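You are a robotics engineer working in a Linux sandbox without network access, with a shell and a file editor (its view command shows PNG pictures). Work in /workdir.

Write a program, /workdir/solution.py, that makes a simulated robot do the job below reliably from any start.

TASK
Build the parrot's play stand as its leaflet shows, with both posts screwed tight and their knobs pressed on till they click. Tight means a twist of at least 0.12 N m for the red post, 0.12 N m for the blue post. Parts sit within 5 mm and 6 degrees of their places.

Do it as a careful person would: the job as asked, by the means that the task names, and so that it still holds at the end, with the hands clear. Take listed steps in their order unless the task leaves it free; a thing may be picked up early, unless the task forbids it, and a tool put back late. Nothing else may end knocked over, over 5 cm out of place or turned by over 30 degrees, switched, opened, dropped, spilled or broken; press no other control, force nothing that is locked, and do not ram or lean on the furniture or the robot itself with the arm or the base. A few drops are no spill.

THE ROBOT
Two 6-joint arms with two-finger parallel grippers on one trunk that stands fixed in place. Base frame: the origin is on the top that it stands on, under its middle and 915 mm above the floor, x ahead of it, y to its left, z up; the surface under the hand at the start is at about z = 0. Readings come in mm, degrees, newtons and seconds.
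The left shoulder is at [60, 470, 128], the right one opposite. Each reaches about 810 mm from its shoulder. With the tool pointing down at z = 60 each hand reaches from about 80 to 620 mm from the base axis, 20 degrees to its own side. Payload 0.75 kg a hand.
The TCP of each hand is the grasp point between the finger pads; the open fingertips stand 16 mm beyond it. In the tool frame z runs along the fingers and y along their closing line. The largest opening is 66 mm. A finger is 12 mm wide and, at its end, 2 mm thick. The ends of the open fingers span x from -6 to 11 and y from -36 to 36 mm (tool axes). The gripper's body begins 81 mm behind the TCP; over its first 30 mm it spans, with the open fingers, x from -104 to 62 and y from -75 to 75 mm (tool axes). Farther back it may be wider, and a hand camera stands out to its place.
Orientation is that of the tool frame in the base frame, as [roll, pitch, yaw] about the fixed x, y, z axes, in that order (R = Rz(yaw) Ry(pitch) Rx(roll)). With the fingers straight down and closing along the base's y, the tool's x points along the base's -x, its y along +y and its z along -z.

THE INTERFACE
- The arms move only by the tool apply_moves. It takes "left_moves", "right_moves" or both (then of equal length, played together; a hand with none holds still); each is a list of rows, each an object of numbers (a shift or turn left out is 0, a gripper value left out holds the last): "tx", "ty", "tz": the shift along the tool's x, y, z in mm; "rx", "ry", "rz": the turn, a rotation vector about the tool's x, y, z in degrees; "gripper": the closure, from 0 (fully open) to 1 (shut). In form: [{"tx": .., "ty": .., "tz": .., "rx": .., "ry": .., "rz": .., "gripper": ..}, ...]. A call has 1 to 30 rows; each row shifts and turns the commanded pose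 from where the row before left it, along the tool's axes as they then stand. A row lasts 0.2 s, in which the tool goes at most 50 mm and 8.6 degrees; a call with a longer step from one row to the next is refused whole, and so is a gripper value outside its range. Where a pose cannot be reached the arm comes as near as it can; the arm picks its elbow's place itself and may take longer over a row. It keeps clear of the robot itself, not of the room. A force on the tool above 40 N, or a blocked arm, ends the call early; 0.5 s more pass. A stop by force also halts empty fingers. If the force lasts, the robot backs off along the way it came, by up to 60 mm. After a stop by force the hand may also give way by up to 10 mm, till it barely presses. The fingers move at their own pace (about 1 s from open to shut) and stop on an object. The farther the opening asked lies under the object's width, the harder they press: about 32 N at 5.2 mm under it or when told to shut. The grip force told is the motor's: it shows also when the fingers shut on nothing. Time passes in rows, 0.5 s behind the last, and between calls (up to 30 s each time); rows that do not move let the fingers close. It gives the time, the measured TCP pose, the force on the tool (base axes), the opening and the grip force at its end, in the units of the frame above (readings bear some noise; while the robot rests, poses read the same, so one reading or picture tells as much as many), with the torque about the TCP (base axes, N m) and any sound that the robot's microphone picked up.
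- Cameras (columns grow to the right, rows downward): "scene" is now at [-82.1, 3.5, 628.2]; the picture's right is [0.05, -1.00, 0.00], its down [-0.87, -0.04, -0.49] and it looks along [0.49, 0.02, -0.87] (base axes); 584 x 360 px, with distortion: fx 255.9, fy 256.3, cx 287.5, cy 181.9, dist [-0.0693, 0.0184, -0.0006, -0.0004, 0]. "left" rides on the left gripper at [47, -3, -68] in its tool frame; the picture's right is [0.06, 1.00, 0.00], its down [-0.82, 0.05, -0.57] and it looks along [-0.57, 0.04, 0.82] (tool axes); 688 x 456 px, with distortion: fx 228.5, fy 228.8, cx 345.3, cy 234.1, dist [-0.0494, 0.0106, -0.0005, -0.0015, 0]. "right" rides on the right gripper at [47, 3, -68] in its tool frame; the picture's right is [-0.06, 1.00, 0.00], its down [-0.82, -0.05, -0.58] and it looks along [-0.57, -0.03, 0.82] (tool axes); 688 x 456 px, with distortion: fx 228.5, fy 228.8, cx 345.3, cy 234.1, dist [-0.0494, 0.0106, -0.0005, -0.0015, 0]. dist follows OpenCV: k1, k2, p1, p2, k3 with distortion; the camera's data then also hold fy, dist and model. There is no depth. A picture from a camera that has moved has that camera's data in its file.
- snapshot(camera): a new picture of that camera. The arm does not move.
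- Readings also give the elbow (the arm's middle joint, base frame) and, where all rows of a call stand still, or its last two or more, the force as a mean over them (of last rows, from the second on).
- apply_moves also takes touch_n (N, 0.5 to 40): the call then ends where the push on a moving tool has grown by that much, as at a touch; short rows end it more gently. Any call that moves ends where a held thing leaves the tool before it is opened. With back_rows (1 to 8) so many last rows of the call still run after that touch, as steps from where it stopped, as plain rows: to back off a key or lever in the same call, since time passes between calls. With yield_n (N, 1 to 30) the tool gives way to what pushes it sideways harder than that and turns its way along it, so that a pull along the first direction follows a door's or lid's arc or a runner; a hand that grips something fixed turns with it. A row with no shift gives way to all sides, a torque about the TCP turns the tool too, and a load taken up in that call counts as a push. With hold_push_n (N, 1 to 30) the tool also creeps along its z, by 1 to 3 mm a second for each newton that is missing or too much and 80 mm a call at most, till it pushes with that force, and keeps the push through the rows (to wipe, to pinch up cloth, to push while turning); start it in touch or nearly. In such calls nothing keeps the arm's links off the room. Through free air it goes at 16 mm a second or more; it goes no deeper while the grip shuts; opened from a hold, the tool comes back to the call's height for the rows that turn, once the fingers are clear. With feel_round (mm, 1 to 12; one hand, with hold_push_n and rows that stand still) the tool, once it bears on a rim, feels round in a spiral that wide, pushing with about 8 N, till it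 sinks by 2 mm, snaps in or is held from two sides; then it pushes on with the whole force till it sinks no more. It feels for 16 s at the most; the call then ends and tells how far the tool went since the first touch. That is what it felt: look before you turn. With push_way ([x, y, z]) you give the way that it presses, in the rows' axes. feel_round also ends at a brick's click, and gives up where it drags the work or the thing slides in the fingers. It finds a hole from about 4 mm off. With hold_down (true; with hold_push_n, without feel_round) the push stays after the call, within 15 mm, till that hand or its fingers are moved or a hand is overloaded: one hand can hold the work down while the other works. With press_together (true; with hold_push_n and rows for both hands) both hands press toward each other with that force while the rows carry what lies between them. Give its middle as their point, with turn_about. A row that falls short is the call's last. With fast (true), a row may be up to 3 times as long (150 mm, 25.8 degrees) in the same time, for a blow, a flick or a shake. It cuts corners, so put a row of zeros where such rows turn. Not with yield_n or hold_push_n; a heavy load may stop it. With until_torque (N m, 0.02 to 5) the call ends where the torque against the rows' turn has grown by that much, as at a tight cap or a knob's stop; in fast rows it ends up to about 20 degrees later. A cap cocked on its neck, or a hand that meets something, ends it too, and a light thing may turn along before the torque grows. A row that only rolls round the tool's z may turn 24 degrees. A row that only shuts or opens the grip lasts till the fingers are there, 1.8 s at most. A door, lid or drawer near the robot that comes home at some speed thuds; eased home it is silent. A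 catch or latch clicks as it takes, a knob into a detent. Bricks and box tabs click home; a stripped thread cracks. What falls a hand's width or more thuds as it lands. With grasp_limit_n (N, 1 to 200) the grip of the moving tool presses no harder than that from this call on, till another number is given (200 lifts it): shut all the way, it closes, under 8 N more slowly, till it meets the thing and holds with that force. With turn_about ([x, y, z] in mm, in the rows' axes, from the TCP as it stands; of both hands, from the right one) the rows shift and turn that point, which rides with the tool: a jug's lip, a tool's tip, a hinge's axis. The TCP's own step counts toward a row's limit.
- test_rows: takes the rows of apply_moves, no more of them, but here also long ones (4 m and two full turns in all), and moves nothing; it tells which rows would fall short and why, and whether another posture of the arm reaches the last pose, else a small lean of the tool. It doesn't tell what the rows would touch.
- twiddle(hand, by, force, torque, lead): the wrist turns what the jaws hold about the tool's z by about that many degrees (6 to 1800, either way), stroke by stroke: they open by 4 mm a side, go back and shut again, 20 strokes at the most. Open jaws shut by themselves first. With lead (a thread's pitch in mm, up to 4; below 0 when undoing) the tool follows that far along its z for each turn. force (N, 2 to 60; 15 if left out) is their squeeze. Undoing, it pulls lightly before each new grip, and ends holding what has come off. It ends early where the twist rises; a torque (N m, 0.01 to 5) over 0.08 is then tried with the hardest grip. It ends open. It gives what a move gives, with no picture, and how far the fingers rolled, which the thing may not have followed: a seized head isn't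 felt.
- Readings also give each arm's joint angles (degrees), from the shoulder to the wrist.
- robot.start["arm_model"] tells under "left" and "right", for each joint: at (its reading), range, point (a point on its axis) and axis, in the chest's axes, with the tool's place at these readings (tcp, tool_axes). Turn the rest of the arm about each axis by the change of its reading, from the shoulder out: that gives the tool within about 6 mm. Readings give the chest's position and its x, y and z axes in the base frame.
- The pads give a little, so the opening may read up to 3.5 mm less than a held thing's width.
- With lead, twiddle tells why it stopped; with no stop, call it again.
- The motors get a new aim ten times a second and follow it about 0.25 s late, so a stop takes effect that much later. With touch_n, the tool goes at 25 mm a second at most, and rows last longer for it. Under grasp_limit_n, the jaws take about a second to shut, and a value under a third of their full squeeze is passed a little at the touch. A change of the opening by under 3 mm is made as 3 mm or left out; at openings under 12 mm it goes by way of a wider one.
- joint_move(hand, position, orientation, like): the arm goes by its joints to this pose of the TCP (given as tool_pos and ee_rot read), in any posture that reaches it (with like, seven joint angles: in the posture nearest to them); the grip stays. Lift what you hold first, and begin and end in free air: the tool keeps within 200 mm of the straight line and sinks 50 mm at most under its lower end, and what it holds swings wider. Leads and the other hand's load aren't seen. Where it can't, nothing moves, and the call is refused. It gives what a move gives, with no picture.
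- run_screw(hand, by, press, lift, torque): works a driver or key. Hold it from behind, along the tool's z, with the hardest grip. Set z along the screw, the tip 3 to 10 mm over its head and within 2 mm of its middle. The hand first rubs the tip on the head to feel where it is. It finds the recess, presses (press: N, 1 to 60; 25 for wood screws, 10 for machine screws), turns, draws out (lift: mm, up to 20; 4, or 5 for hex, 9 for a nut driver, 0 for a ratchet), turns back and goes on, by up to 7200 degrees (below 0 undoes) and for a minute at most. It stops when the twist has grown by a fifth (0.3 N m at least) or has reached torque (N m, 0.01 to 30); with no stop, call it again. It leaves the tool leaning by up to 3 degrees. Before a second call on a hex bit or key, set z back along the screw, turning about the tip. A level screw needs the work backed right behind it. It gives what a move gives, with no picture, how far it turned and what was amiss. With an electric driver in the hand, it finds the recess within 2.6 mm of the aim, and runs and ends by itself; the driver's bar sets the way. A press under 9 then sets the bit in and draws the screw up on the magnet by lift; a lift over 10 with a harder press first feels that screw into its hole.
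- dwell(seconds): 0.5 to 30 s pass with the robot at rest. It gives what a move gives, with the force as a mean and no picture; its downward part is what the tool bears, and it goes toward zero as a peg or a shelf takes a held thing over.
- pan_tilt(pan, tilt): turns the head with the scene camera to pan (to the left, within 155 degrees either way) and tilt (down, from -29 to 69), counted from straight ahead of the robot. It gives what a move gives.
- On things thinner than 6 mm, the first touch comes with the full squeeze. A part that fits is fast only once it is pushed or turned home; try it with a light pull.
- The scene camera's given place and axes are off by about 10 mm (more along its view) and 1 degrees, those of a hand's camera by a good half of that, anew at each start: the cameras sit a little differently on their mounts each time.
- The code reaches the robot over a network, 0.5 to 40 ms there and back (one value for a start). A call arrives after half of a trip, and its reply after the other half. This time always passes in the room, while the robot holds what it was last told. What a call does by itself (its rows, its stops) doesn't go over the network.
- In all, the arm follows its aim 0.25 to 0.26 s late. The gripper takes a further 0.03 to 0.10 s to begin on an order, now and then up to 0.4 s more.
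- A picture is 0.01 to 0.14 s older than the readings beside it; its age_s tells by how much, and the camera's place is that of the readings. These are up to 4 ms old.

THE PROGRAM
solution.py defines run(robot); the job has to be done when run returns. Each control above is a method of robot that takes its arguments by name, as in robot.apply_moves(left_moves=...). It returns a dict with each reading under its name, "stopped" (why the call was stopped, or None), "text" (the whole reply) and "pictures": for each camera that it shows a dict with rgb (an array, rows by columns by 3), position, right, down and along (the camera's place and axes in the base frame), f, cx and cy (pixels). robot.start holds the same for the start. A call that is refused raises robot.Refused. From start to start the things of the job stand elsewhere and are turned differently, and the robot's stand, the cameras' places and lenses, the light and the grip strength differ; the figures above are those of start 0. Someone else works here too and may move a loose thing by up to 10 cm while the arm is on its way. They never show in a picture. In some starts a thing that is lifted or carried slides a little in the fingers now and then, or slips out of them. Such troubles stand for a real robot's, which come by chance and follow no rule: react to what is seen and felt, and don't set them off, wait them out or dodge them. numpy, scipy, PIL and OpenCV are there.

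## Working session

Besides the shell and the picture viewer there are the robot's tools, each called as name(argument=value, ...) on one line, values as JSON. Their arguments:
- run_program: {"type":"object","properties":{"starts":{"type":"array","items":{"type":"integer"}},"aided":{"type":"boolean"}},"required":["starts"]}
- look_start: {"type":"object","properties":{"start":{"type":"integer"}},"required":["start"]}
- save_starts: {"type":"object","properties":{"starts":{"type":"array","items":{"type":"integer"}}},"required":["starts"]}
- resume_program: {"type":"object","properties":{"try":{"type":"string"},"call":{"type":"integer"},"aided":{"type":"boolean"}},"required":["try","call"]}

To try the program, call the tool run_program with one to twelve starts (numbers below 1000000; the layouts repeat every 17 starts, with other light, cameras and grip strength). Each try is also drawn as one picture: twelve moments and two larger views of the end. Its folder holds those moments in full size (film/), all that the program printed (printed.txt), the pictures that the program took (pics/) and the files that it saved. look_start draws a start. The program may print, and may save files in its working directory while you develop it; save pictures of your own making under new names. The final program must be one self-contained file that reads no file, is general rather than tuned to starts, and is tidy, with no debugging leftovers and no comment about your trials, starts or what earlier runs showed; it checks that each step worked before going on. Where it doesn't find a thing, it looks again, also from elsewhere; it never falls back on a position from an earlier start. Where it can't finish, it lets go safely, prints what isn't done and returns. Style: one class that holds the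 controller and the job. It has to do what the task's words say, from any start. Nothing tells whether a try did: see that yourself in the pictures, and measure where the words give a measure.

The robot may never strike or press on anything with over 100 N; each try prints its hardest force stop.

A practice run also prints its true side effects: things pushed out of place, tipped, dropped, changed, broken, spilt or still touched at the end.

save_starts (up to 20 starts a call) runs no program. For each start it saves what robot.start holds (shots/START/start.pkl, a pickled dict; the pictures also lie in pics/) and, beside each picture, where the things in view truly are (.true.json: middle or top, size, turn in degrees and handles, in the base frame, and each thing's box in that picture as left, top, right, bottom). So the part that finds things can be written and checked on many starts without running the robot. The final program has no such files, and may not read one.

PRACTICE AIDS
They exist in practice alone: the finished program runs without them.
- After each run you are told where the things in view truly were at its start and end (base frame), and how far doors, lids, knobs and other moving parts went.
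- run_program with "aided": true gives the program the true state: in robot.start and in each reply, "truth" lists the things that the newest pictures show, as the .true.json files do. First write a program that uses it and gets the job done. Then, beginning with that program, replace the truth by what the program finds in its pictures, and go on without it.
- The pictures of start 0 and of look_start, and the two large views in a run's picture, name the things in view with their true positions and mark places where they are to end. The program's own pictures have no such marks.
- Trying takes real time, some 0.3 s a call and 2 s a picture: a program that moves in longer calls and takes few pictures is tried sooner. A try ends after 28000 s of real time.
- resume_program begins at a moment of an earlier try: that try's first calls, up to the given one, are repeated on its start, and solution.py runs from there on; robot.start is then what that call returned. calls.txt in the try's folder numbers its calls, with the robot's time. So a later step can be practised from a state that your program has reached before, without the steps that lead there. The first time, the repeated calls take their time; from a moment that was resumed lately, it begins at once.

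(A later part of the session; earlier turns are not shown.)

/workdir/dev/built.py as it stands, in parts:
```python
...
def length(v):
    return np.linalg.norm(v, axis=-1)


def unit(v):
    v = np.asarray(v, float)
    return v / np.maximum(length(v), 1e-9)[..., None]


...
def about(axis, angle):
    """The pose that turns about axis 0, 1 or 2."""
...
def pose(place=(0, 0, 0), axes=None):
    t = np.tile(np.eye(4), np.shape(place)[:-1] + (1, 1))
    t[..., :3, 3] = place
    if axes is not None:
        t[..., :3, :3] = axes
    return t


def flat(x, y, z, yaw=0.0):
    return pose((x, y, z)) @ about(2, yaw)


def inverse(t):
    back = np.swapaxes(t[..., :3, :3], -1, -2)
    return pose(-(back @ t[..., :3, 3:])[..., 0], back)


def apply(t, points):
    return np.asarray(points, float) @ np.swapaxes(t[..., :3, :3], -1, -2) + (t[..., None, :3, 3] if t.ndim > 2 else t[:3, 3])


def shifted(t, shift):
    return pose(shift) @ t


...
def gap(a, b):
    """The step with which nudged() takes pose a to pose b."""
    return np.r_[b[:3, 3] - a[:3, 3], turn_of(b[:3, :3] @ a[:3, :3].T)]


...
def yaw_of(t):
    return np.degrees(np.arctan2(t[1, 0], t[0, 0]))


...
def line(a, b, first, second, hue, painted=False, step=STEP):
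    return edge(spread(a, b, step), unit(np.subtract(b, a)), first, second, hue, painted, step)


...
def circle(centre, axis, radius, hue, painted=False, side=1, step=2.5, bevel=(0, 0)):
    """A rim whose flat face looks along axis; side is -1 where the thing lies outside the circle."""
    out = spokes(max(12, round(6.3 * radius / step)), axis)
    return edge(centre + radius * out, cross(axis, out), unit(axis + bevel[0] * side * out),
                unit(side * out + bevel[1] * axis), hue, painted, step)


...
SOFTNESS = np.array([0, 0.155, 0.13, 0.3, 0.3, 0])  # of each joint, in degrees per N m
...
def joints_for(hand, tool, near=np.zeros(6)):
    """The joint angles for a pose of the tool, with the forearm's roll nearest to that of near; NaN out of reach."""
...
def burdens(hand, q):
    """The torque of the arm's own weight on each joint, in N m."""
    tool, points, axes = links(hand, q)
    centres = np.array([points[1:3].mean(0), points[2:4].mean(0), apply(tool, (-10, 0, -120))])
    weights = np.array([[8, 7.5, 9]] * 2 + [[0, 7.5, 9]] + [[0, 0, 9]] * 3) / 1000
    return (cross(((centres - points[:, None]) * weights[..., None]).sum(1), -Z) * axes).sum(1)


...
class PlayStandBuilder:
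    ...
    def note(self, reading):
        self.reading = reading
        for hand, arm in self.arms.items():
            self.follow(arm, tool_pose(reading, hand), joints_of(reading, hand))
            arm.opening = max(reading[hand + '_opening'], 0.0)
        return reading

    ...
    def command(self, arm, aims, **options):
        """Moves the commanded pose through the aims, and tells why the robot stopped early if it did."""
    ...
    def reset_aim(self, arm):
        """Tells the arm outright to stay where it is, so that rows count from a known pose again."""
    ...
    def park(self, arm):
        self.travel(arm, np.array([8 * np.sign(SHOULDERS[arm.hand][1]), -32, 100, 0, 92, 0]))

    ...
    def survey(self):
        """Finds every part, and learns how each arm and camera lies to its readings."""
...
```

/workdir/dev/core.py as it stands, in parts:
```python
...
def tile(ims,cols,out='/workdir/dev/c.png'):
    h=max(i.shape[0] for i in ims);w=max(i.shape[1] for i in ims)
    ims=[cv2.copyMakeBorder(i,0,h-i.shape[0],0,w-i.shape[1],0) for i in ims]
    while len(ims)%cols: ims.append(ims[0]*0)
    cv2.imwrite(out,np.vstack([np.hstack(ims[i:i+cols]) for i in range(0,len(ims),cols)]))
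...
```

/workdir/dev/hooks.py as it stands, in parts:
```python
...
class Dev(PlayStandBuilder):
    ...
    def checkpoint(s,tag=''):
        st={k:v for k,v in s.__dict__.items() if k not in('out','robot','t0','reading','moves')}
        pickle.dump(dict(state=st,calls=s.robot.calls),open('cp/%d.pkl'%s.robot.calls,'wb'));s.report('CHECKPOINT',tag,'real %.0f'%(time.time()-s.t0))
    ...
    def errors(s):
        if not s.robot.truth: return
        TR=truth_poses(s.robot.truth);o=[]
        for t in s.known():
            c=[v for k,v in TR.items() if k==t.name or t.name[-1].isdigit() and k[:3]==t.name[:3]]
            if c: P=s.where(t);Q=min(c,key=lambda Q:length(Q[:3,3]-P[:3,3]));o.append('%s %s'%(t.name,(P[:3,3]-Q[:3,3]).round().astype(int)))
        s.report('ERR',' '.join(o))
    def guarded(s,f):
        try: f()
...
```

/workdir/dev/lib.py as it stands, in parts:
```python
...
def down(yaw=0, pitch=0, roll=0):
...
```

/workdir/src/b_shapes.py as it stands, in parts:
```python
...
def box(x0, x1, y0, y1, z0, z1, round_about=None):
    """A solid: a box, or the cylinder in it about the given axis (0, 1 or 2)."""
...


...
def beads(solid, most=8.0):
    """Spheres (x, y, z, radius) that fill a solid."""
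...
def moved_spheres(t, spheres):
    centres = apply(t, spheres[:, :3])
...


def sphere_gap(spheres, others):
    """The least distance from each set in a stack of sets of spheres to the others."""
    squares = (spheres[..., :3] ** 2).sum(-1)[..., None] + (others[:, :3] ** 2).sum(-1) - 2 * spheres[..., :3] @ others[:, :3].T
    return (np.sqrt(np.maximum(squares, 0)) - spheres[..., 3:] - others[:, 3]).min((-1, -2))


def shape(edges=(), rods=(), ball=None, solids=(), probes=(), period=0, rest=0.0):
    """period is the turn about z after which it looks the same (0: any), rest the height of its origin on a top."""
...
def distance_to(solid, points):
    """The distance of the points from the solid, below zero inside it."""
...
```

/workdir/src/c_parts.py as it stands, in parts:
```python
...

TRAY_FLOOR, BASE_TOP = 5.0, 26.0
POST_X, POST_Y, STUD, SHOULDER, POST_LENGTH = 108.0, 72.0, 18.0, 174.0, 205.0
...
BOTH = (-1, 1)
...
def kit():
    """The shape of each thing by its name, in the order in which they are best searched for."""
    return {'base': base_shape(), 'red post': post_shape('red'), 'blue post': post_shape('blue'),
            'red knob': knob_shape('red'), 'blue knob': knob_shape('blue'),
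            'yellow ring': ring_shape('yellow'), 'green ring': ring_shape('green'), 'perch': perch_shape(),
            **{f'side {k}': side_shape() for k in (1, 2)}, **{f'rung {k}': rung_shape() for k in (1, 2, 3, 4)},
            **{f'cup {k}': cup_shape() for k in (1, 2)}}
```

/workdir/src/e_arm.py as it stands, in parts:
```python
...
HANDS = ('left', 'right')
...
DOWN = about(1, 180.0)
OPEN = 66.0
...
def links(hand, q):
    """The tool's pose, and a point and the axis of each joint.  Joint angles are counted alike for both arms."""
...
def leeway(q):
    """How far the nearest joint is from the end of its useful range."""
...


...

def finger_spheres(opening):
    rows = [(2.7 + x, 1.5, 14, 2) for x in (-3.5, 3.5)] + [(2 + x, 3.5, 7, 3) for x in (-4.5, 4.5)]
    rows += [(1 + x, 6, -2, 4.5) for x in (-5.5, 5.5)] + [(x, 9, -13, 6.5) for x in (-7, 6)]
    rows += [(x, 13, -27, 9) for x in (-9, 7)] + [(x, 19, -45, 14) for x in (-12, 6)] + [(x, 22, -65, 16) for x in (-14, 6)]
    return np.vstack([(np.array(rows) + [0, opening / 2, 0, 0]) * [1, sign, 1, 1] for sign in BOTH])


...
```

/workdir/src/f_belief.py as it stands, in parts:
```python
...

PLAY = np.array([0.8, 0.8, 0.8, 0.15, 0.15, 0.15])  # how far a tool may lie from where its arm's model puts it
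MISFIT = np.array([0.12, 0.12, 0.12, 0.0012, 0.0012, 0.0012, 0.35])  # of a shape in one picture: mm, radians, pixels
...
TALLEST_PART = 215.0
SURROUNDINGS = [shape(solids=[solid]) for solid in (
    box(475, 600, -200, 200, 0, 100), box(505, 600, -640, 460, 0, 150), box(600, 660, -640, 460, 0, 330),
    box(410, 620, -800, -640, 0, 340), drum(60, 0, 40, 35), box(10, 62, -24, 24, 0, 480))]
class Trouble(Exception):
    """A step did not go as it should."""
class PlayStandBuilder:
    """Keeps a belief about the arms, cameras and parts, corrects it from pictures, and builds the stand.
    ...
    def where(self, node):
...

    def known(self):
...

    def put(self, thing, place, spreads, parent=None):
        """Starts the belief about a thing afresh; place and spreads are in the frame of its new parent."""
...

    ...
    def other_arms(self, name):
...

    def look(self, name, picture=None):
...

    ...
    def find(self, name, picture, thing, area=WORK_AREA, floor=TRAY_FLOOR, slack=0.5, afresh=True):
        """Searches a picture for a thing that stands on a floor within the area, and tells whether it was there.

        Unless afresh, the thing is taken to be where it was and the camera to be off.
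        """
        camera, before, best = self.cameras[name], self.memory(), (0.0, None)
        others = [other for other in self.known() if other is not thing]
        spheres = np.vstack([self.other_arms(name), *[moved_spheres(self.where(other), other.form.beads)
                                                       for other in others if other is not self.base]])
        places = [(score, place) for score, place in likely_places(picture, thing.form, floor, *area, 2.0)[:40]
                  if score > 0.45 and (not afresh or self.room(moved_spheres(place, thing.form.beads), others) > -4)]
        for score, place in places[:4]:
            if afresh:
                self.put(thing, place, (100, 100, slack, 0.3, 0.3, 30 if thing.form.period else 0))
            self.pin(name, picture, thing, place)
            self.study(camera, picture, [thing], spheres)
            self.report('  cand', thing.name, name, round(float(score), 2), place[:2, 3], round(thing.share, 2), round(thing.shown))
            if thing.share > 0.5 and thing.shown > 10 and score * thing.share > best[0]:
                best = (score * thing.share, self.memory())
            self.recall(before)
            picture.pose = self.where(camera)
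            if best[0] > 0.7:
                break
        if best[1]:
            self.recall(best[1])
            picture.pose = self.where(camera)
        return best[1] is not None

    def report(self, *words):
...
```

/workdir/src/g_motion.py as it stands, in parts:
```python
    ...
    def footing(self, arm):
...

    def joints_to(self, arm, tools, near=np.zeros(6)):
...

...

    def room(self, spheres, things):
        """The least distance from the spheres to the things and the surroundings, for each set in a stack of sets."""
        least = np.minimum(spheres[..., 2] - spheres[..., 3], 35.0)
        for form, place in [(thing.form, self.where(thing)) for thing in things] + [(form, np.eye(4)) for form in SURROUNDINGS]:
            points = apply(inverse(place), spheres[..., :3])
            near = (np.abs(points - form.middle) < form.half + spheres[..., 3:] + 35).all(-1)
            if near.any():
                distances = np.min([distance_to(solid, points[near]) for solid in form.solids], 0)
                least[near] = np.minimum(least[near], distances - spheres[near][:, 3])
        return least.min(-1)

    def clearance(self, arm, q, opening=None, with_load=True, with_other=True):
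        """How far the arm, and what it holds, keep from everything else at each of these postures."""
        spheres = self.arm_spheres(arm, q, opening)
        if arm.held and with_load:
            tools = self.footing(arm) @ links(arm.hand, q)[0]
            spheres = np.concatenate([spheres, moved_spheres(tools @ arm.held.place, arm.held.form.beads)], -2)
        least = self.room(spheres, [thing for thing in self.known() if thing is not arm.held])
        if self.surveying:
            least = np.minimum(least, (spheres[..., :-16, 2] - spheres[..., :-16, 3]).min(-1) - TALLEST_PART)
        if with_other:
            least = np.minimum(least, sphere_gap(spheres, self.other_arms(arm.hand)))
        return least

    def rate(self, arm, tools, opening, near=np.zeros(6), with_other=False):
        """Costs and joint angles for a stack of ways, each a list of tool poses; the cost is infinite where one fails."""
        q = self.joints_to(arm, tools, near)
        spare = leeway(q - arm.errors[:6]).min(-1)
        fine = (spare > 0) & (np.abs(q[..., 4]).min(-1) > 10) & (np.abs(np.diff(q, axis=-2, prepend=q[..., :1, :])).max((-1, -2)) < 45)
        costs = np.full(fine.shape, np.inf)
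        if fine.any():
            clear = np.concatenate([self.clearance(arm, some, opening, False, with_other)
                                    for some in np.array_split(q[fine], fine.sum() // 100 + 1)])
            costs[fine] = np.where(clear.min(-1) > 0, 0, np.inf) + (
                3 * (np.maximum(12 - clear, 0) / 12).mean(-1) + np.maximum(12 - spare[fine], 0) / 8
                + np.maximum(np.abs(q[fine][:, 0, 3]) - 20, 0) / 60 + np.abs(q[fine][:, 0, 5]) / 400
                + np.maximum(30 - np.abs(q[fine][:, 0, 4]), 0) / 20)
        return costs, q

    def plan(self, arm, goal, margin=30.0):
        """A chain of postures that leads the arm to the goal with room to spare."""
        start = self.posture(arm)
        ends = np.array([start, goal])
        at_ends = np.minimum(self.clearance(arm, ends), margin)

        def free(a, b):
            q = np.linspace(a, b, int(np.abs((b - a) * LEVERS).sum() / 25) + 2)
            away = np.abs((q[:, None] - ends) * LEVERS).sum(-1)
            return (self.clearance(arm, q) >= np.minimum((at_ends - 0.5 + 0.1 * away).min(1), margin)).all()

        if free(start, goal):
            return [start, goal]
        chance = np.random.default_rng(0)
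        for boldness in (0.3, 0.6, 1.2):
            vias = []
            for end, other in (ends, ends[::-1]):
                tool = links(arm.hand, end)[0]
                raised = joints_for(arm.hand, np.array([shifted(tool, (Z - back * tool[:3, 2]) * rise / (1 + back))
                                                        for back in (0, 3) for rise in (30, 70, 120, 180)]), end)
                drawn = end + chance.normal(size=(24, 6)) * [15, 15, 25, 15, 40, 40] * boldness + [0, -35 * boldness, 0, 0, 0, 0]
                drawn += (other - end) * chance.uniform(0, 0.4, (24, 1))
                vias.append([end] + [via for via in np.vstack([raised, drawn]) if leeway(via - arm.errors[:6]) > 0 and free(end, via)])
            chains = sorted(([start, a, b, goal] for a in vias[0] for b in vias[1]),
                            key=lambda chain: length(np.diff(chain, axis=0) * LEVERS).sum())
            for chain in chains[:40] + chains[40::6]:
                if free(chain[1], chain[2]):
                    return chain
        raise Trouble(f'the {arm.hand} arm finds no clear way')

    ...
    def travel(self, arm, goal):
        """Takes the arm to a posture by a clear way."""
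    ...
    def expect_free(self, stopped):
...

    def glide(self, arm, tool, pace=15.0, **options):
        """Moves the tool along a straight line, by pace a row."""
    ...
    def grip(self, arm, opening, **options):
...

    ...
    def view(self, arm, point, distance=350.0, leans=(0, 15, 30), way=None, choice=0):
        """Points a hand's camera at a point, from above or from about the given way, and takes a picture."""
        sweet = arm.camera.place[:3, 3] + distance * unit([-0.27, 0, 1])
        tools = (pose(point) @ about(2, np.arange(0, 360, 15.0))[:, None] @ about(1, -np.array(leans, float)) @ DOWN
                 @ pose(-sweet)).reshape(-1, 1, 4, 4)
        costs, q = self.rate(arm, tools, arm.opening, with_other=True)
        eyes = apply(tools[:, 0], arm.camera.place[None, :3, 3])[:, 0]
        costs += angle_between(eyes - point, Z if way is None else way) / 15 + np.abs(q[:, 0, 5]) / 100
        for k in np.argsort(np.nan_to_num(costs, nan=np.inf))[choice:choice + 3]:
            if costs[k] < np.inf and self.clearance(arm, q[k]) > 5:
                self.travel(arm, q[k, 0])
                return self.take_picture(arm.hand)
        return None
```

View /workdir/dev/c.png

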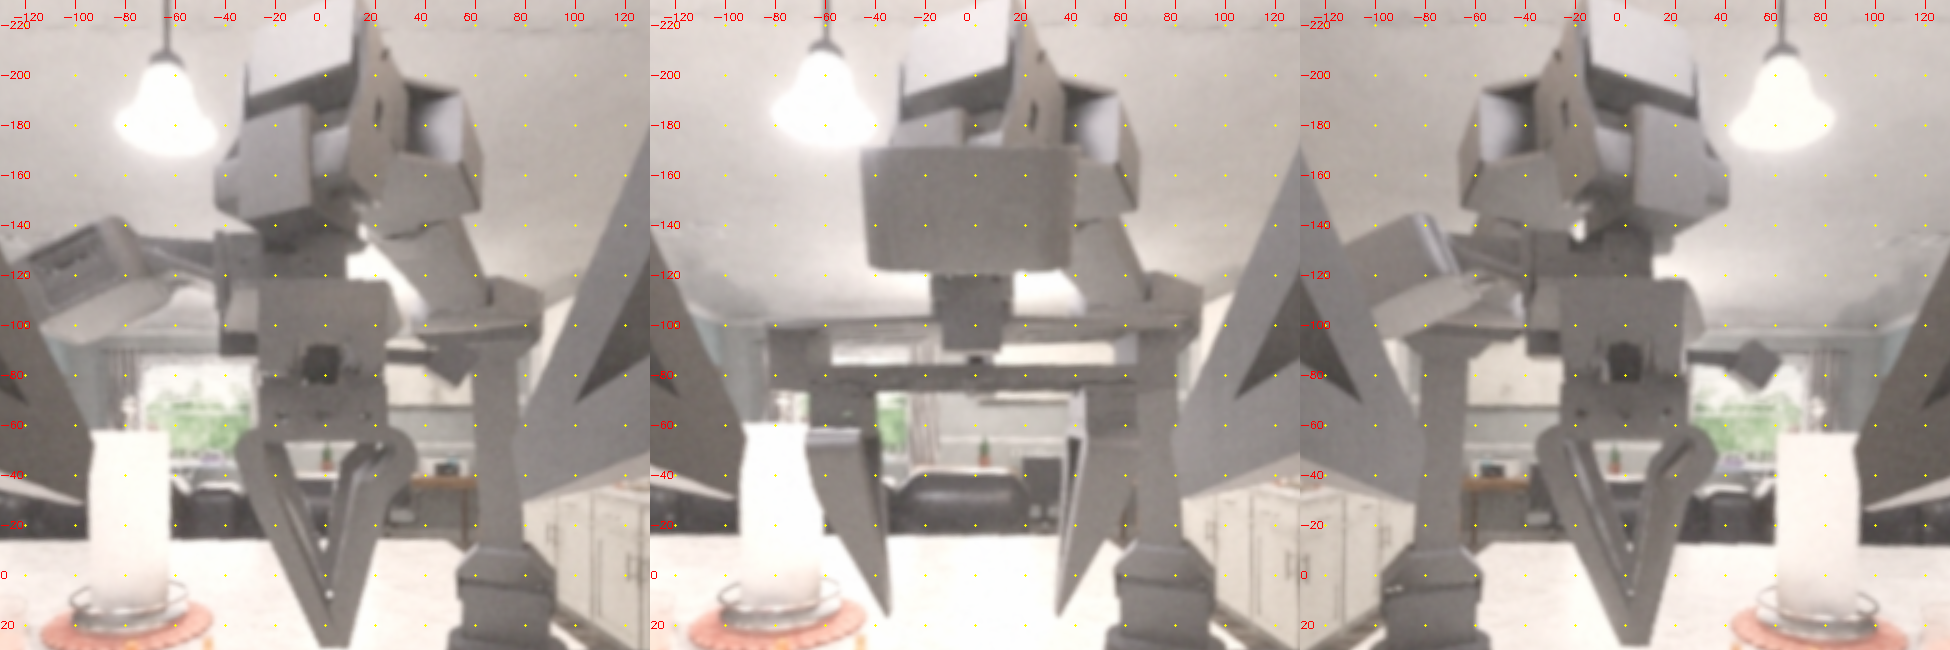

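```bash
cd /workdir; python - <<'E'
p='src/e_arm.py';s=open(p).read()
s=s[:s.index('def finger_spheres')]+'''# Spheres (x, y, z, radius) in the tool's frame: a shut finger, from its tip up, and the gripper's body.
FINGER = np.array([(2.7 + x * (11 - 0.34 * z - radius) + 0.03 * (z - 16), 1.2 - 0.1 * z + radius, z, radius)
                   for z, radius in ((14.3, 1.7), (8, 3), (0, 4.5), (-11, 6.5), (-25, 9), (-45, 12)) for x in BOTH]
                  + [(7 * x, 18, -68, 13) for x in BOTH])
GRIPPER = np.vstack([*[beads(solid, 17) for solid in (box(-19, 19, -80, 80, -106, -73), box(-42, 25, -20, 20, -138, -88),
                                                       box(-40, 40, -40, 40, -175, -130))],
                     [(53, 0, -84, 11), (48, 0, -76, 9), (36, 0, -88, 7)],
                     [(x, y, z, 15) for x, z in ((-94, -111), (-76, -120), (-56, -124)) for y in (-18, 0, 18)]])
TIPS, FINGERS, LIMBS = 12, 2 * len(FINGER), 16  # how many of an arm's spheres, counted from the front or the back


def arm_spheres(hand, q, opening):
    """Spheres that fill the arm."""
    tool, points, _ = links(hand, q)
    fingers = ((FINGER + [0, opening / 2, 0, 0])[:, None] * [[1, 1, 1, 1], [1, -1, 1, 1]]).reshape(-1, 4)
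    shares = np.linspace(0, 1, LIMBS // 2)[:, None]
    limbs = np.concatenate([points[..., k, None, :] * (1 - shares) + points[..., k + 1, None, :] * shares for k in (1, 2)], -2)
    return np.concatenate([moved_spheres(tool, np.vstack([fingers, GRIPPER])),
                           np.concatenate([limbs, np.full(limbs.shape[:-1] + (1,), 48.0)], -1)], -2)
'''
open(p,'w').write(s)
p='src/g_motion.py';s=open(p).read()
a=s.index("    def room(");b=s.index("    def plan(")
s=s[:a]+'''    def room(self, spheres, things):
        """The distance of each sphere from the things and the surroundings, as far as it matters."""
        least = np.minimum(spheres[..., 2] - spheres[..., 3], 35.0)
        for form, place in [(thing.form, self.where(thing)) for thing in things] + [(form, np.eye(4)) for form in SURROUNDINGS]:
            points = apply(inverse(place), spheres[..., :3])
            near = (np.abs(points - form.middle) < form.half + spheres[..., 3:] + 35).all(-1)
            if near.any():
                distances = np.min([distance_to(solid, points[near]) for solid in form.solids], 0)
                least[near] = np.minimum(least[near], distances - spheres[near][:, 3])
        return least

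    def clearances(self, arm, q, opening=None, with_load=True, with_other=True):
        """How far each sphere of the arm, and of what it holds, keeps from everything else at these postures."""
        spheres = self.arm_spheres(arm, q, opening)
        floors = np.zeros(spheres.shape[-2])
        floors[FINGERS:] = TRAY_RIM
        floors[:-LIMBS] += TALLEST_PART * self.surveying
        if arm.held and with_load:
            tools = self.footing(arm) @ links(arm.hand, q)[0]
            spheres = np.concatenate([spheres, moved_spheres(tools @ arm.held.place, arm.held.form.beads)], -2)
            floors = np.r_[floors, np.full(len(arm.held.form.beads), TRAY_FLOOR)]
        least = np.minimum(self.room(spheres, [thing for thing in self.known() if thing is not arm.held]),
                           spheres[..., 2] - spheres[..., 3] - floors)
        return np.minimum(least, sphere_gaps(spheres, self.other_arms(arm.hand))) if with_other else least

    def rate(self, arm, tools, opening, with_other=False):
        """Costs and joint angles for a stack of ways, each a list of tool poses; the cost is infinite where one fails."""
        q = self.joints_to(arm, tools)
        spare = leeway(q - arm.errors[:6]).min(-1)
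        fine = (spare > 0) & (np.abs(q[..., 4]).min(-1) > 10) & (np.abs(np.diff(q, axis=-2, prepend=q[..., :1, :])).max((-1, -2)) < 45)
        costs = np.full(fine.shape, np.inf)
        if fine.any():
            clear = np.concatenate([self.clearances(arm, some, opening, False, with_other).min(-2)
                                    for some in np.array_split(q[fine], fine.sum() // 100 + 1)])
            groups = np.stack([group.min(-1) for group in np.split(clear, [TIPS, FINGERS], -1)], -1)
            costs[fine] = np.where((groups > [-1.5, 0, 2]).all(-1), 0, np.inf) + (
                3 * (np.maximum(1 - groups / [4, 9, 20], 0) ** 2).sum(-1) + np.maximum(12 - spare[fine], 0) / 8
                + np.maximum(np.abs(q[fine][:, 0, 3]) - 20, 0) / 60 + np.abs(q[fine][:, 0, 5]) / 400
                + np.maximum(30 - np.abs(q[fine][:, 0, 4]), 0) / 20)
        return costs, q

'''+s[b:]
s=s.replace("np.minimum(self.clearance(arm, ends), margin)","self.clearances(arm, ends).min(-1)")
s=s.replace("return (self.clearance(arm, q) >= np.minimum((at_ends","return (self.clearances(arm, q).min(-1) >= np.minimum((at_ends")
s=s.replace("self.clearance(arm, q[k]) > 5","self.clearances(arm, q[k]).min() > 10")
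open(p,'w').write(s)
p='src/b_shapes.py';s=open(p).read()
s=s.replace('''def sphere_gap(spheres, others):
    """The least distance from each set in a stack of sets of spheres to the others."""''','''def sphere_gaps(spheres, others):
    """The distance from each sphere to the nearest of the others."""''').replace("- others[:, 3]).min((-1, -2))","- others[:, 3]).min(-1)")
open(p,'w').write(s)
p='src/c_parts.py';s=open(p).read()
s=s.replace("TRAY_FLOOR, BASE_TOP = 5.0, 26.0","TRAY_FLOOR, TRAY_RIM, BASE_TOP = 5.0, 13.0, 26.0")
open(p,'w').write(s)
p='src/f_belief.py';s=open(p).read()
s=s.replace("thing.form.beads), others) > -4)]","thing.form.beads), others).min() > -4)]")
s=s.replace("PLAY = np.array([0.8, 0.8, 0.8, 0.15, 0.15, 0.15])","PLAY = np.array([1.0, 1.0, 1.0, 0.22, 0.22, 0.22])")
open(p,'w').write(s)
E
cat > src/i_handling.py <<'E'

    # ------------------------------------------------------------ handling

    def steer(self, arm, node, goal, within=1.0, tries=4):
        """Brings a node, the tool or what it holds, to the pose that goal() gives, with a look before each step."""
        for attempt in range(tries + 1):
            self.look(arm.hand)
            miss = gap(self.where(node), goal())
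            self.report('  miss', miss)
            if length(miss[:3]) < within and length(miss[3:]) < within or attempt == tries:
                return miss
            self.expect_free(self.glide(arm, self.tool_for(arm, node, goal()), 6.0))

    def tool_for(self, arm, node, place):
        return place if node is arm.tool else place @ inverse(node.place)

    def choose(self, thing, style, places, hands=HANDS):
        """The best way to take a thing, and to lead it through the places: arm, hold, and its turn at either end."""
        best = Record(cost=np.inf)
        holds = style.turns @ style.holds[:, None]
        taken = self.where(thing) @ holds
        for arm in map(self.arms.get, hands):
            costs, _ = self.rate(arm, np.stack([taken @ pose(-style.back * Z), taken, shifted(taken, style.lift * Z)], 2), style.opening)
            usable = np.flatnonzero(costs.min(1) < np.inf)
            led = np.array(places) @ holds[usable, :, None]
            more, _ = self.rate(arm, np.concatenate([led, led[:, :, -1:] @ pose(-style.back * Z)], 2), style.width + 12)
            for kind, row in zip(usable, more):
                cost = style.costs[kind] + costs[kind].min() + row.min()
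                if cost < best.cost:
                    best = Record(cost=cost, arm=arm, hold=style.holds[kind], first=style.turns[costs[kind].argmin()],
                                  last=style.turns[row.argmin()])
        return best

    def reach(self, arm, tool):
        q = self.joints_to(arm, tool)
        if leeway(q - arm.errors[:6]) < -2.5:
            raise Trouble(f'the {arm.hand} arm cannot reach')
        self.travel(arm, q)

    def take(self, arm, thing, style, hold):
        """Closes the fingers on a thing; hold is the tool's pose in the thing's frame."""
        arm.closure = 1 - style.opening / OPEN
        self.reach(arm, self.where(thing) @ hold @ pose(-style.back * Z))
        self.steer(arm, arm.tool, lambda: self.where(thing) @ hold @ pose(-style.back * Z), 4.0, 2)
        self.expect_free(self.glide(arm, self.where(thing) @ hold, 8.0))
        self.steer(arm, arm.tool, lambda: self.where(thing) @ hold, 1.5, 2)
        self.grip(arm, 0)
        self.report('gripped', thing.name, arm.opening, self.reading[arm.hand + '_finger_force'])
        if not -5 < arm.opening - style.width < 3:
            raise Trouble(f'the fingers have missed the {thing.name}')
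        self.put(thing, inverse(self.where(arm.tool)) @ self.where(thing), (1, 1, 1, 1, 1, 1), arm.tool)
        for other in self.arms.values():
            other.held = thing if other is arm else None

    def let_go(self, arm, opening, parent=None):
        thing, arm.held = arm.held, None
        if thing:
            place = self.where(thing) if parent is None else inverse(self.where(parent)) @ self.where(thing)
            self.put(thing, place, (1.5, 1.5, 1.5, 1.5, 1.5, 1.5), parent)
        self.grip(arm, opening)

    def back_off(self, arm, distance):
        self.expect_free(self.glide(arm, self.where(arm.tool) @ pose(-distance * Z)))
E
cat >> src/e_arm.py <<'E'


# ---------------------------------------------------------------- ways to hold each part

ANY_YAW = about(2, np.arange(0, 360, 15.0))


def hold_at(point, lean=0.0, yaw=0.0, depth=0.0):
    """A tool pose whose pads close on the point, depth beyond the TCP; it leans with its camera's side down."""
    return pose(point) @ about(2, yaw) @ about(1, -lean) @ DOWN @ pose(-depth * Z)


def style(width, opening, turns, holds, back=35.0, lift=30.0):
    """holds are pairs of a tool pose and a cost; turns are those that leave the part as it was."""
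    return Record(width=width, opening=opening, turns=turns, back=back, lift=lift,
                  holds=np.array([hold for hold, _ in holds]), costs=np.array([cost for _, cost in holds]))


POST_BY_TOP = style(22, 50, ANY_YAW, [(hold_at((SHOULDER - depth) * Z), depth / 40) for depth in (12, 22, 32)], back=50)
E
sed -i 's/^def hold_at(point, lean=0.0, yaw=0.0, depth=0.0):/def hold_at(point, lean=0.0, yaw=0.0, depth=0.0):/' src/e_arm.py
cat > solution.py <<'E'
import sys; sys.path.insert(0,'/workdir/dev')
from hooks import *
def run(robot):
    B=Dev(robot)
    def job():
        B.survey();B.look('scene');B.errors();B.checkpoint('survey')
        post=B.things['red post'];hole=lambda h: B.where(B.base)@pose((-POST_X,POST_Y,BASE_TOP+h))
        w=B.choose(post,POST_BY_TOP,[hole(10),hole(-STUD)]);B.report(w.cost,w.arm.hand,w.hold,w.first,w.last)
        a=w.arm;B.take(a,post,POST_BY_TOP,w.first@w.hold);post.place=post.place@w.first
        B.expect_free(B.glide(a,shifted(B.where(a.tool),35*Z),8));B.look(a.hand);B.report(gap(inverse(w.hold),post.place))
        B.reach(a,B.tool_for(a,post,hole(15)@w.last))
        B.steer(a,post,lambda:hole(8)@w.last,.6,5);B.report(gap(inverse(w.hold),post.place))
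        B.checkpoint('over hole')
        R=B.arms['right'];p=B.view(R,hole(10)[:3,3],170,(40,50,60,70),unit([0,-1,.5]));B.look('right',p)
        B.report(gap(B.where(post),hole(8)@w.last));B.checkpoint('watched')
    B.guarded(job)
E
cd dev; python - <<'E'
from core import *
print(len(GRIPPER),FINGER)
d=pickle.load(open('/workdir/runs/011_start1/cp/16.pkl','rb'))
B=PlayStandBuilder.__new__(PlayStandBuilder);B.__dict__.update(d['state'])
post=B.things['red post'];hole=lambda h: B.where(B.base)@pose((-POST_X,POST_Y,BASE_TOP+h))
t=time.time();w=B.choose(post,POST_BY_TOP,[hole(10),hole(-STUD)]);print(time.time()-t,w.cost,w.arm.hand,w.hold,yaw_of(w.first),yaw_of(w.last))
E
```

```text
56 [[ -1.79   1.47  14.3    1.7 ]
 [  7.09   1.47  14.3    1.7 ]
 [ -2.82   3.4    8.     3.  ]
 [  7.74   3.4    8.     3.  ]
 [ -4.28   5.7    0.     4.5 ]
 [  8.72   5.7    0.     4.5 ]
 [ -6.35   8.8  -11.     6.5 ]
 [ 10.13   8.8  -11.     6.5 ]
 [ -9.03  12.7  -25.     9.  ]
 [ 11.97  12.7  -25.     9.  ]
 [-13.43  17.7  -45.    12.  ]
 [ 15.17  17.7  -45.    12.  ]
 [ -7.    18.   -68.    13.  ]
 [  7.    18.   -68.    13.  ]]
0.03853321075439453 1.9194745331212268 left [[ -1.   0.   0.   0.]
 [  0.   1.   0.   0.]
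 [ -0.   0.  -1. 152.]
 [  0.   0.   0.   1.]] -30.00000000000003 29.999999999999996
```

run_program(starts=[1], aided=true)

```text
start 1: the program ran to its end; ended at 50 s after 39 calls; force stops 0; side effects: gym red post is still touched; picture: runs/012_start1/film.png
truly, at the start (base frame, mm): play stand base middle [267.0, -90.0, 18.0], turned -90.0 degrees; ladder side middle [362.0, -366.0, 72.0], turned 8.0 degrees; ladder side middle [421.0, -357.0, 72.0], turned 8.0 degrees; ladder rung middle [255.0, -327.0, 12.0], turned -82.0 degrees; ladder rung middle [264.0, -387.0, 12.0], turned -82.0 degrees; ladder rung middle [273.0, -446.0, 12.0], turned -82.0 degrees; ladder rung middle [281.0, -505.0, 12.0], turned -82.0 degrees; treat cup middle [181.0, 324.0, 22.0], turned -91.0 degrees; treat cup middle [179.0, 234.0, 22.0], turned -91.0 degrees; yellow chew ring middle [419.0, -479.0, 13.0], turned -82.0 degrees; green chew ring middle [262.0, 197.0, 13.0], turned -91.0 degrees; perch middle [265.0, 135.0, 14.0], turned -1.0 degrees; red post middle [354.0, 320.0, 111.0], turned -91.0 degrees; red knob middle [267.0, 332.0, 18.0], turned -91.0 degrees; blue post middle [353.0, 245.0, 111.0], turned -91.0 degrees; blue knob middle [265.0, 270.0, 18.0], turned -91.0 degrees
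truly, at the end (base frame, mm): play stand base middle [267.0, -90.0, 18.0], turned -90.0 degrees; ladder side middle [362.0, -366.0, 72.0], turned 8.0 degrees; ladder side middle [421.0, -357.0, 72.0], turned 8.0 degrees; ladder rung middle [255.0, -327.0, 12.0], turned -82.0 degrees; ladder rung middle [264.0, -387.0, 12.0], turned -82.0 degrees; ladder rung middle [273.0, -446.0, 12.0], turned -82.0 degrees; ladder rung middle [281.0, -505.0, 12.0], turned -82.0 degrees; treat cup middle [181.0, 324.0, 22.0], turned -91.0 degrees; treat cup middle [179.0, 234.0, 22.0], turned -91.0 degrees; yellow chew ring middle [419.0, -479.0, 13.0], turned -82.0 degrees; green chew ring middle [262.0, 197.0, 13.0], turned -91.0 degrees; perch middle [265.0, 135.0, 14.0], turned -1.0 degrees; red post middle [340.0, 15.0, 143.0], turned -121.0 degrees; red knob middle [267.0, 332.0, 18.0], turned -91.0 degrees; blue post middle [353.0, 245.0, 111.0], turned -91.0 degrees; blue knob middle [265.0, 270.0, 18.0], turned -91.0 degrees
/workdir/dev/built.py", line 1112, in view
    self.travel(arm, q[k, 0])
    ~~~~~~~~~~~^^^^^^^^^^^^^^
  File "/workdir/dev/built.py", line 1071, in travel
    chain = np.array(self.plan(arm, goal))
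                     ~~~~~~~~~^^^^^^^^^^^
  File "/workdir/dev/built.py", line 1008, in plan
    raise Trouble(f'the {arm.hand} arm finds no clear way')
built.Trouble: the right arm finds no clear way
```

```bash
cd /workdir; cat > dev/o.sh <<'E'
#!/bin/bash
# o.sh [from-pattern] : tail of latest out.txt
d=$(ls -d /workdir/runs/* | tail -1); echo $d
if [ -n "$1" ]; then sed -n "/$1/,\$p" $d/out.txt; else cat $d/out.txt; fi | cut -c1-${2:-190}
E
chmod +x dev/o.sh; dev/o.sh "CHECKPOINT survey"
```

```text
/workdir/runs/012_start1
  16    29 CHECKPOINT survey real 27
  16    29 1.83 left [[ -1.   0.   0.   0.]
 [  0.   1.   0.   0.]
 [ -0.   0.  -1. 152.]
 [  0.   0.   0.   1.]] [[ 0.87  0.5   0.    0.  ]
 [-0.5   0.87  0.    0.  ]
 [ 0.    0.    1.    0.  ]
 [ 0.    0.    0.    1.  ]] [[ 0.87 -0.5   0.    0.  ]
 [ 0.5   0.87  0.    0.  ]
 [ 0.    0.    1.    0.  ]
 [ 0.    0.    0.    1.  ]]
  18    33   look left [ 0.87  0.57  0.65 -0.03  0.06 -0.2 ] bb:88/81 rp:97/97 bp:93/28 rk:100/29 bk:100/47 gr:93/77 pp:62/130
  18    33   miss [-0.55 -1.58  1.75  0.02 -0.39 -0.09]
  20    35   look left [ 0.07  0.01  0.05  0.02 -0.05 -0.05] bb:80/20 rp:92/121 bp:100/10 rk:100/19 bk:100/49 gr:98/81 pp:49/91
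  20    35   miss [-0.72 -1.45  1.34 -0.23 -0.1  -0.18]
  22    36   look left [-0.13 -0.08 -0.05  0.    0.01  0.01] bb:52/21 rp:92/122 bp:88/15 rk:100/20 bk:100/49 gr:96/81 pp:55/94
  22    36   miss [ 0.31 -0.94 -1.23  0.07  0.11 -0.02]
  24    37   look left [-0.01  0.08  0.01 -0.01  0.   -0.02] bb:80/21 rp:94/122 bp:100/13 rk:100/18 bk:95/49 gr:97/81 pp:55/92
  24    37   miss [-1.14 -0.13  1.37  0.08  0.06 -0.  ]
  25    39 gripped red post 20.5 28.6
  27    40   look left [ 0.    0.06 -0.16 -0.04 -0.03  0.02] bb:79/75 rp:89/78 bp:92/39 rk:100/24 bk:100/48 gr:97/79 pp:57/132
  27    40 [ 0.73 -0.47 -1.16  0.2  -0.16 -0.  ]
  29    44   look left [ 0.45  1.01 -0.85  0.02  0.07 -0.02] bb:99/295 rp:56/78 pp:82/46
  29    44   miss [-0.92 -1.92 -6.91  0.08 -0.05 -0.04]
  31    46   look left [-0.01  0.23 -0.11 -0.03 -0.03 -0.01] bb:100/293 rp:58/78 pp:94/34
  31    46   miss [-3.7   1.04 -1.01  0.38  0.33 -0.11]
  33    47   look left [ 0.11 -0.09  0.09 -0.04 -0.02  0.02] bb:98/284 rp:50/78 pp:94/50
  33    47   miss [ 2.75 -4.3  -0.25 -0.74 -0.49 -0.12]
  35    48   look left [-0.09  0.23  0.16  0.01  0.01 -0.02] bb:100/290 rp:59/78 pp:97/33
  35    48   miss [-2.22  2.49 -0.12  0.39  0.32  0.22]
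  37    49   look left [-0.01 -0.06  0.04 -0.02 -0.01  0.02] bb:100/284 rp:51/78 pp:92/46
  37    49   miss [ 0.28 -2.69  1.88 -0.53 -0.11 -0.09]
  39    50   look left [-0.11  0.08 -0.12  0.01  0.   -0.01] bb:100/296 rp:64/78 pp:96/30
  39    50   miss [-2.81  4.29 -4.75  0.88  0.57  0.2 ]
  39    50 [ 0.59 -0.45 -1.32  0.19 -0.27 -0.  ]
  39    50 CHECKPOINT over hole real 55
  39    50 Traceback (most recent call last):
  File "/workdir/dev/hooks.py", line 45, in guarded
    try: f()
         ~^^
  File "solution.py", line 14, in job
    R=B.arms['right'];p=B.view(R,hole(10)[:3,3],170,(40,50,60,70),unit([0,-1,.5]));B.look('right',p)
                        ~~~~~~^^^^^^^^^^^^^^^^^^^^^^^^^^^^^^^^^^^^^^^^^^^^^^^^^^^^
  File "/workdir/dev/built.py", line 1112, in view
    self.travel(arm, q[k, 0])
    ~~~~~~~~~~~^^^^^^^^^^^^^^
  File "/workdir/dev/built.py", line 1071, in travel
    chain = np.array(self.plan(arm, goal))
                     ~~~~~~~~~^^^^^^^^^^^
  File "/workdir/dev/built.py", line 1008, in plan
    raise Trouble(f'the {arm.hand} arm finds no clear way')
built.Trouble: the right arm finds no clear way

  39    50 END real 57
```

```bash
cd /workdir; cat > solution.py <<'E'
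import sys; sys.path.insert(0,'/workdir/dev')
from hooks import *
def run(robot):
    B=Dev(robot);rng=np.random.default_rng(1);D=[]
    def job():
        for a in B.arms.values(): B.park(a)
        for hand,T in (('left',flat(339,18,260,-58)@DOWN),('right',flat(260,-120,150,50)@DOWN)):
            a=B.arms[hand];q0=joints_for(hand,T);B.surveying=False;B.travel(a,q0);B.reset_aim(a)
            c0=joints_for(hand,a.aim)
            for k in range(120):
                c=c0+rng.normal(size=6)*rng.choice([.3,.6,1.0])*[.7,1.1,1,.6,.7,.6];before=a.q.copy();cb=joints_for(hand,a.aim)
                n=1+k%2*2
                B.command(a,links(hand,np.vstack([np.linspace(cb,c,n+1)[1:],c]))[0])
                mid=a.q.copy()
                if k%3==0: B.note(B.robot.dwell(seconds=1.5))
                D.append((hand,n,k%3==0,cb,c,before,mid,a.q.copy()))
            B.park(a)
        pickle.dump(D,open('steps.pkl','wb'))
    B.guarded(job)
E
cat > dev/steps.py <<'E'
from core import *
import glob
D=pickle.load(open(sorted(glob.glob('/workdir/runs/*/steps.pkl'))[-1],'rb'));ims=[]
for hand in HANDS:
    d=[x for x in D if x[0]==hand];n=np.array([x[1] for x in d]);cb,c,b,m,e=[np.array([x[k] for x in d]) for k in range(3,8)]
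    for j in range(6):
        im=np.full((330,330,3),255,np.uint8);P=lambda x,y:(int(165+x*55),int(165-y*110))
        s=np.median(c[:,j]-m[:,j])
        for g in np.arange(-3,3.1,.5): cv2.line(im,P(g,-2),P(g,2),(225,)*3 if g else (150,)*3);cv2.line(im,P(-3,g),P(3,g),(225,)*3 if g else (150,)*3)
        for k in range(len(d)):
            cv2.circle(im,P(c[k,j]-b[k,j]-s,c[k,j]-m[k,j]-s),2,(255,0,0) if n[k]==1 else (0,0,255),-1)
            if d[k][2]: cv2.line(im,P(c[k,j]-b[k,j]-s,c[k,j]-m[k,j]-s),P(c[k,j]-b[k,j]-s,c[k,j]-e[k,j]-s),(0,160,0))
        cv2.putText(im,'%s J%d sag %.2f'%(hand,j+1,s),(5,15),0,.5,(0,0,0));ims.append(im)
    print(hand,burdens(hand,m[0]),-SOFTNESS*burdens(hand,m[0]))
tile(ims,6)
E
```

```text
(no output)
```

run_program(starts=[1])

```text
start 1: the program ran to its end; ended at 8 s after 4 calls; force stops 0; side effects: none; picture: runs/013_start1/film.png
truly, at the start (base frame, mm): play stand base middle [267.0, -90.0, 18.0], turned -90.0 degrees; ladder side middle [362.0, -366.0, 72.0], turned 8.0 degrees; ladder side middle [421.0, -357.0, 72.0], turned 8.0 degrees; ladder rung middle [255.0, -327.0, 12.0], turned -82.0 degrees; ladder rung middle [264.0, -387.0, 12.0], turned -82.0 degrees; ladder rung middle [273.0, -446.0, 12.0], turned -82.0 degrees; ladder rung middle [281.0, -505.0, 12.0], turned -82.0 degrees; treat cup middle [181.0, 324.0, 22.0], turned -91.0 degrees; treat cup middle [179.0, 234.0, 22.0], turned -91.0 degrees; yellow chew ring middle [419.0, -479.0, 13.0], turned -82.0 degrees; green chew ring middle [262.0, 197.0, 13.0], turned -91.0 degrees; perch middle [265.0, 135.0, 14.0], turned -1.0 degrees; red post middle [354.0, 320.0, 111.0], turned -91.0 degrees; red knob middle [267.0, 332.0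, 18.0], turned -91.0 degrees; blue post middle [353.0, 245.0, 111.0], turned -91.0 degrees; blue knob middle [265.0, 270.0, 18.0], turned -91.0 degrees
truly, at the end (base frame, mm): play stand base middle [267.0, -90.0, 18.0], turned -90.0 degrees; ladder side middle [362.0, -366.0, 72.0], turned 8.0 degrees; ladder side middle [421.0, -357.0, 72.0], turned 8.0 degrees; ladder rung middle [255.0, -327.0, 12.0], turned -82.0 degrees; ladder rung middle [264.0, -387.0, 12.0], turned -82.0 degrees; ladder rung middle [273.0, -446.0, 12.0], turned -82.0 degrees; ladder rung middle [281.0, -505.0, 12.0], turned -82.0 degrees; treat cup middle [181.0, 324.0, 22.0], turned -91.0 degrees; treat cup middle [179.0, 234.0, 22.0], turned -91.0 degrees; yellow chew ring middle [419.0, -479.0, 13.0], turned -82.0 degrees; green chew ring middle [262.0, 197.0, 13.0], turned -91.0 degrees; perch middle [265.0, 135.0, 14.0], turned -1.0 degrees; red post middle [354.0, 320.0, 111.0], turned -91.0 degrees; red knob middle [267.0, 332.0, 18.0], turned -91.0 degrees; blue post middle [353.0, 245.0, 111.0], turned -91.0 degrees; blue knob middle [265.0, 270.0, 18.0], turned -91.0 degrees
lf.plan(arm, goal))
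                     ~~~~~~~~~^^^^^^^^^^^
  File "/workdir/dev/built.py", line 991, in plan
    if free(start, goal):
       ~~~~^^^^^^^^^^^^^
  File "/workdir/dev/built.py", line 987, in free
    q = np.linspace(a, b, int(np.abs((b - a) * LEVERS).sum() / 25) + 2)
                          ~~~^^^^^^^^^^^^^^^^^^^^^^^^^^^^^^^^^^^^^
ValueError: cannot convert float NaN to integer
```

```bash
cd /workdir/dev; python steps.py
```

```text
Traceback (most recent call last):
  File "/workdir/dev/steps.py", line 3, in <module>
    D=pickle.load(open(sorted(glob.glob('/workdir/runs/*/steps.pkl'))[-1],'rb'));ims=[]
                       ~~~~~~~~~~~~~~~~~~~~~~~~~~~~~~~~~~~~~~~~~~~~~~^^^^
IndexError: list index out of range
```

View /workdir/dev/c.png

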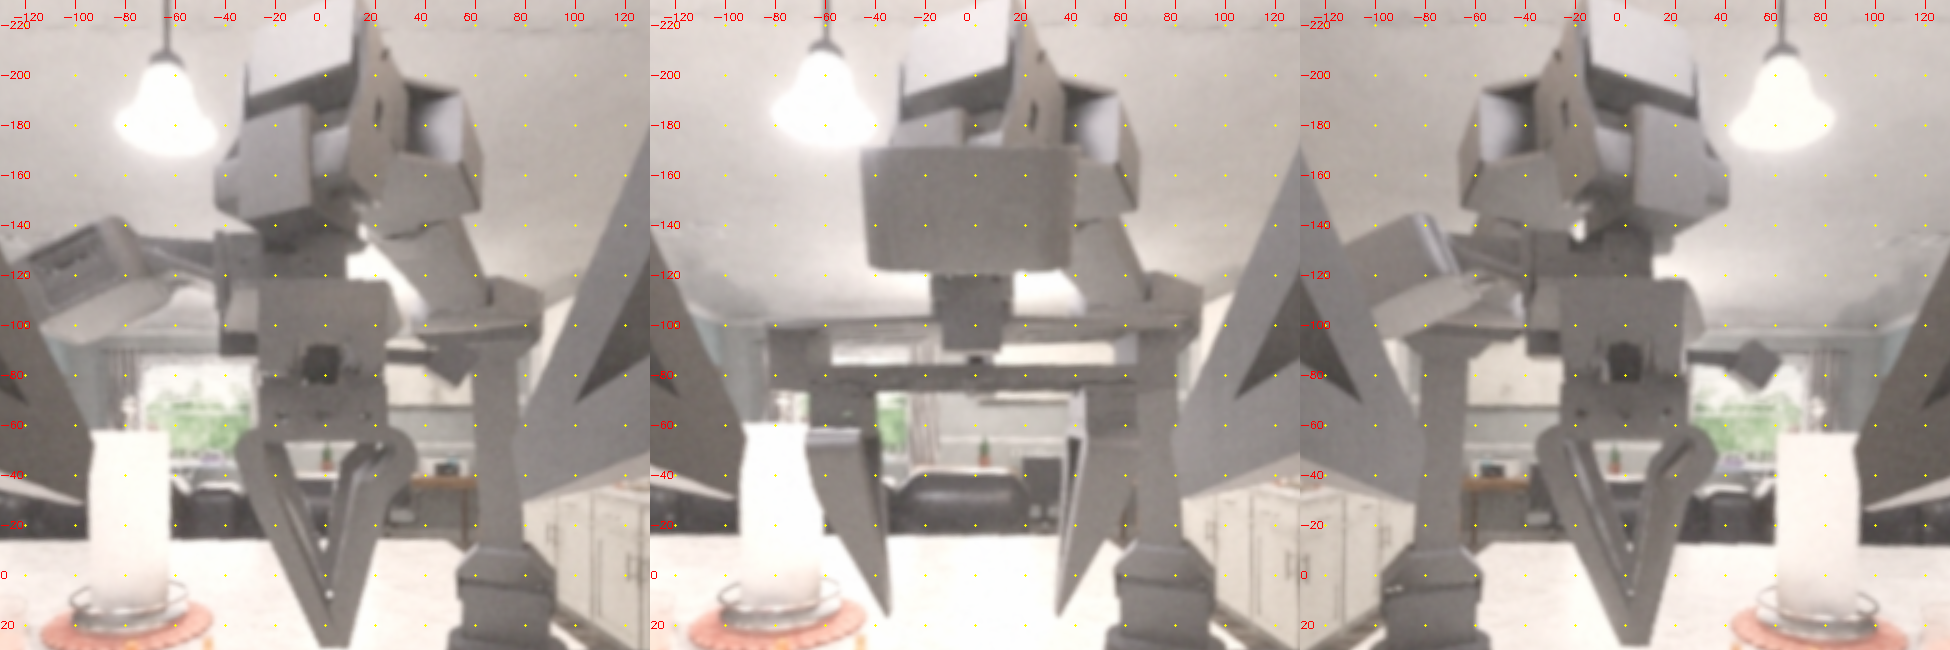

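```bash
cd /workdir; sed -i 's/flat(339,18,260,-58)/flat(330,25,185,-58)/' solution.py
```

```text
(no output)
```

run_program(starts=[1], aided=true)

```text
start 1: the program ran to its end; ended at 454 s after 330 calls; force stops 0; side effects: none; picture: runs/014_start1/film.png
truly, at the start (base frame, mm): play stand base middle [267.0, -90.0, 18.0], turned -90.0 degrees; ladder side middle [362.0, -366.0, 72.0], turned 8.0 degrees; ladder side middle [421.0, -357.0, 72.0], turned 8.0 degrees; ladder rung middle [255.0, -327.0, 12.0], turned -82.0 degrees; ladder rung middle [264.0, -387.0, 12.0], turned -82.0 degrees; ladder rung middle [273.0, -446.0, 12.0], turned -82.0 degrees; ladder rung middle [281.0, -505.0, 12.0], turned -82.0 degrees; treat cup middle [181.0, 324.0, 22.0], turned -91.0 degrees; treat cup middle [179.0, 234.0, 22.0], turned -91.0 degrees; yellow chew ring middle [419.0, -479.0, 13.0], turned -82.0 degrees; green chew ring middle [262.0, 197.0, 13.0], turned -91.0 degrees; perch middle [265.0, 135.0, 14.0], turned -1.0 degrees; red post middle [354.0, 320.0, 111.0], turned -91.0 degrees; red knob middle [267.0, 332.0, 18.0], turned -91.0 degrees; blue post middle [353.0, 245.0, 111.0], turned -91.0 degrees; blue knob middle [265.0, 270.0, 18.0], turned -91.0 degrees
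truly, at the end (base frame, mm): play stand base middle [267.0, -90.0, 18.0], turned -90.0 degrees; ladder side middle [362.0, -366.0, 72.0], turned 8.0 degrees; ladder side middle [421.0, -357.0, 72.0], turned 8.0 degrees; ladder rung middle [255.0, -327.0, 12.0], turned -82.0 degrees; ladder rung middle [264.0, -387.0, 12.0], turned -82.0 degrees; ladder rung middle [273.0, -446.0, 12.0], turned -82.0 degrees; ladder rung middle [281.0, -505.0, 12.0], turned -82.0 degrees; treat cup middle [181.0, 324.0, 22.0], turned -91.0 degrees; treat cup middle [179.0, 234.0, 22.0], turned -91.0 degrees; yellow chew ring middle [419.0, -479.0, 13.0], turned -82.0 degrees; green chew ring middle [262.0, 197.0, 13.0], turned -91.0 degrees; perch middle [265.0, 135.0, 14.0], turned -1.0 degrees; red post middle [354.0, 320.0, 111.0], turned -91.0 degrees; red knob middle [267.0, 332.0, 18.0], turned -91.0 degrees; blue post middle [353.0, 245.0, 111.0], turned -91.0 degrees; blue knob middle [265.0, 270.0, 18.0], turned -91.0 degrees
```

```bash
cd /workdir/dev; python steps.py
```

```text
left [ 0.    8.46  3.86 -0.    0.08  0.  ] [-0.   -1.31 -0.5   0.   -0.02 -0.  ]
right [0.   6.17 3.8  0.01 0.08 0.  ] [-0.   -0.96 -0.49 -0.   -0.02 -0.  ]
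```

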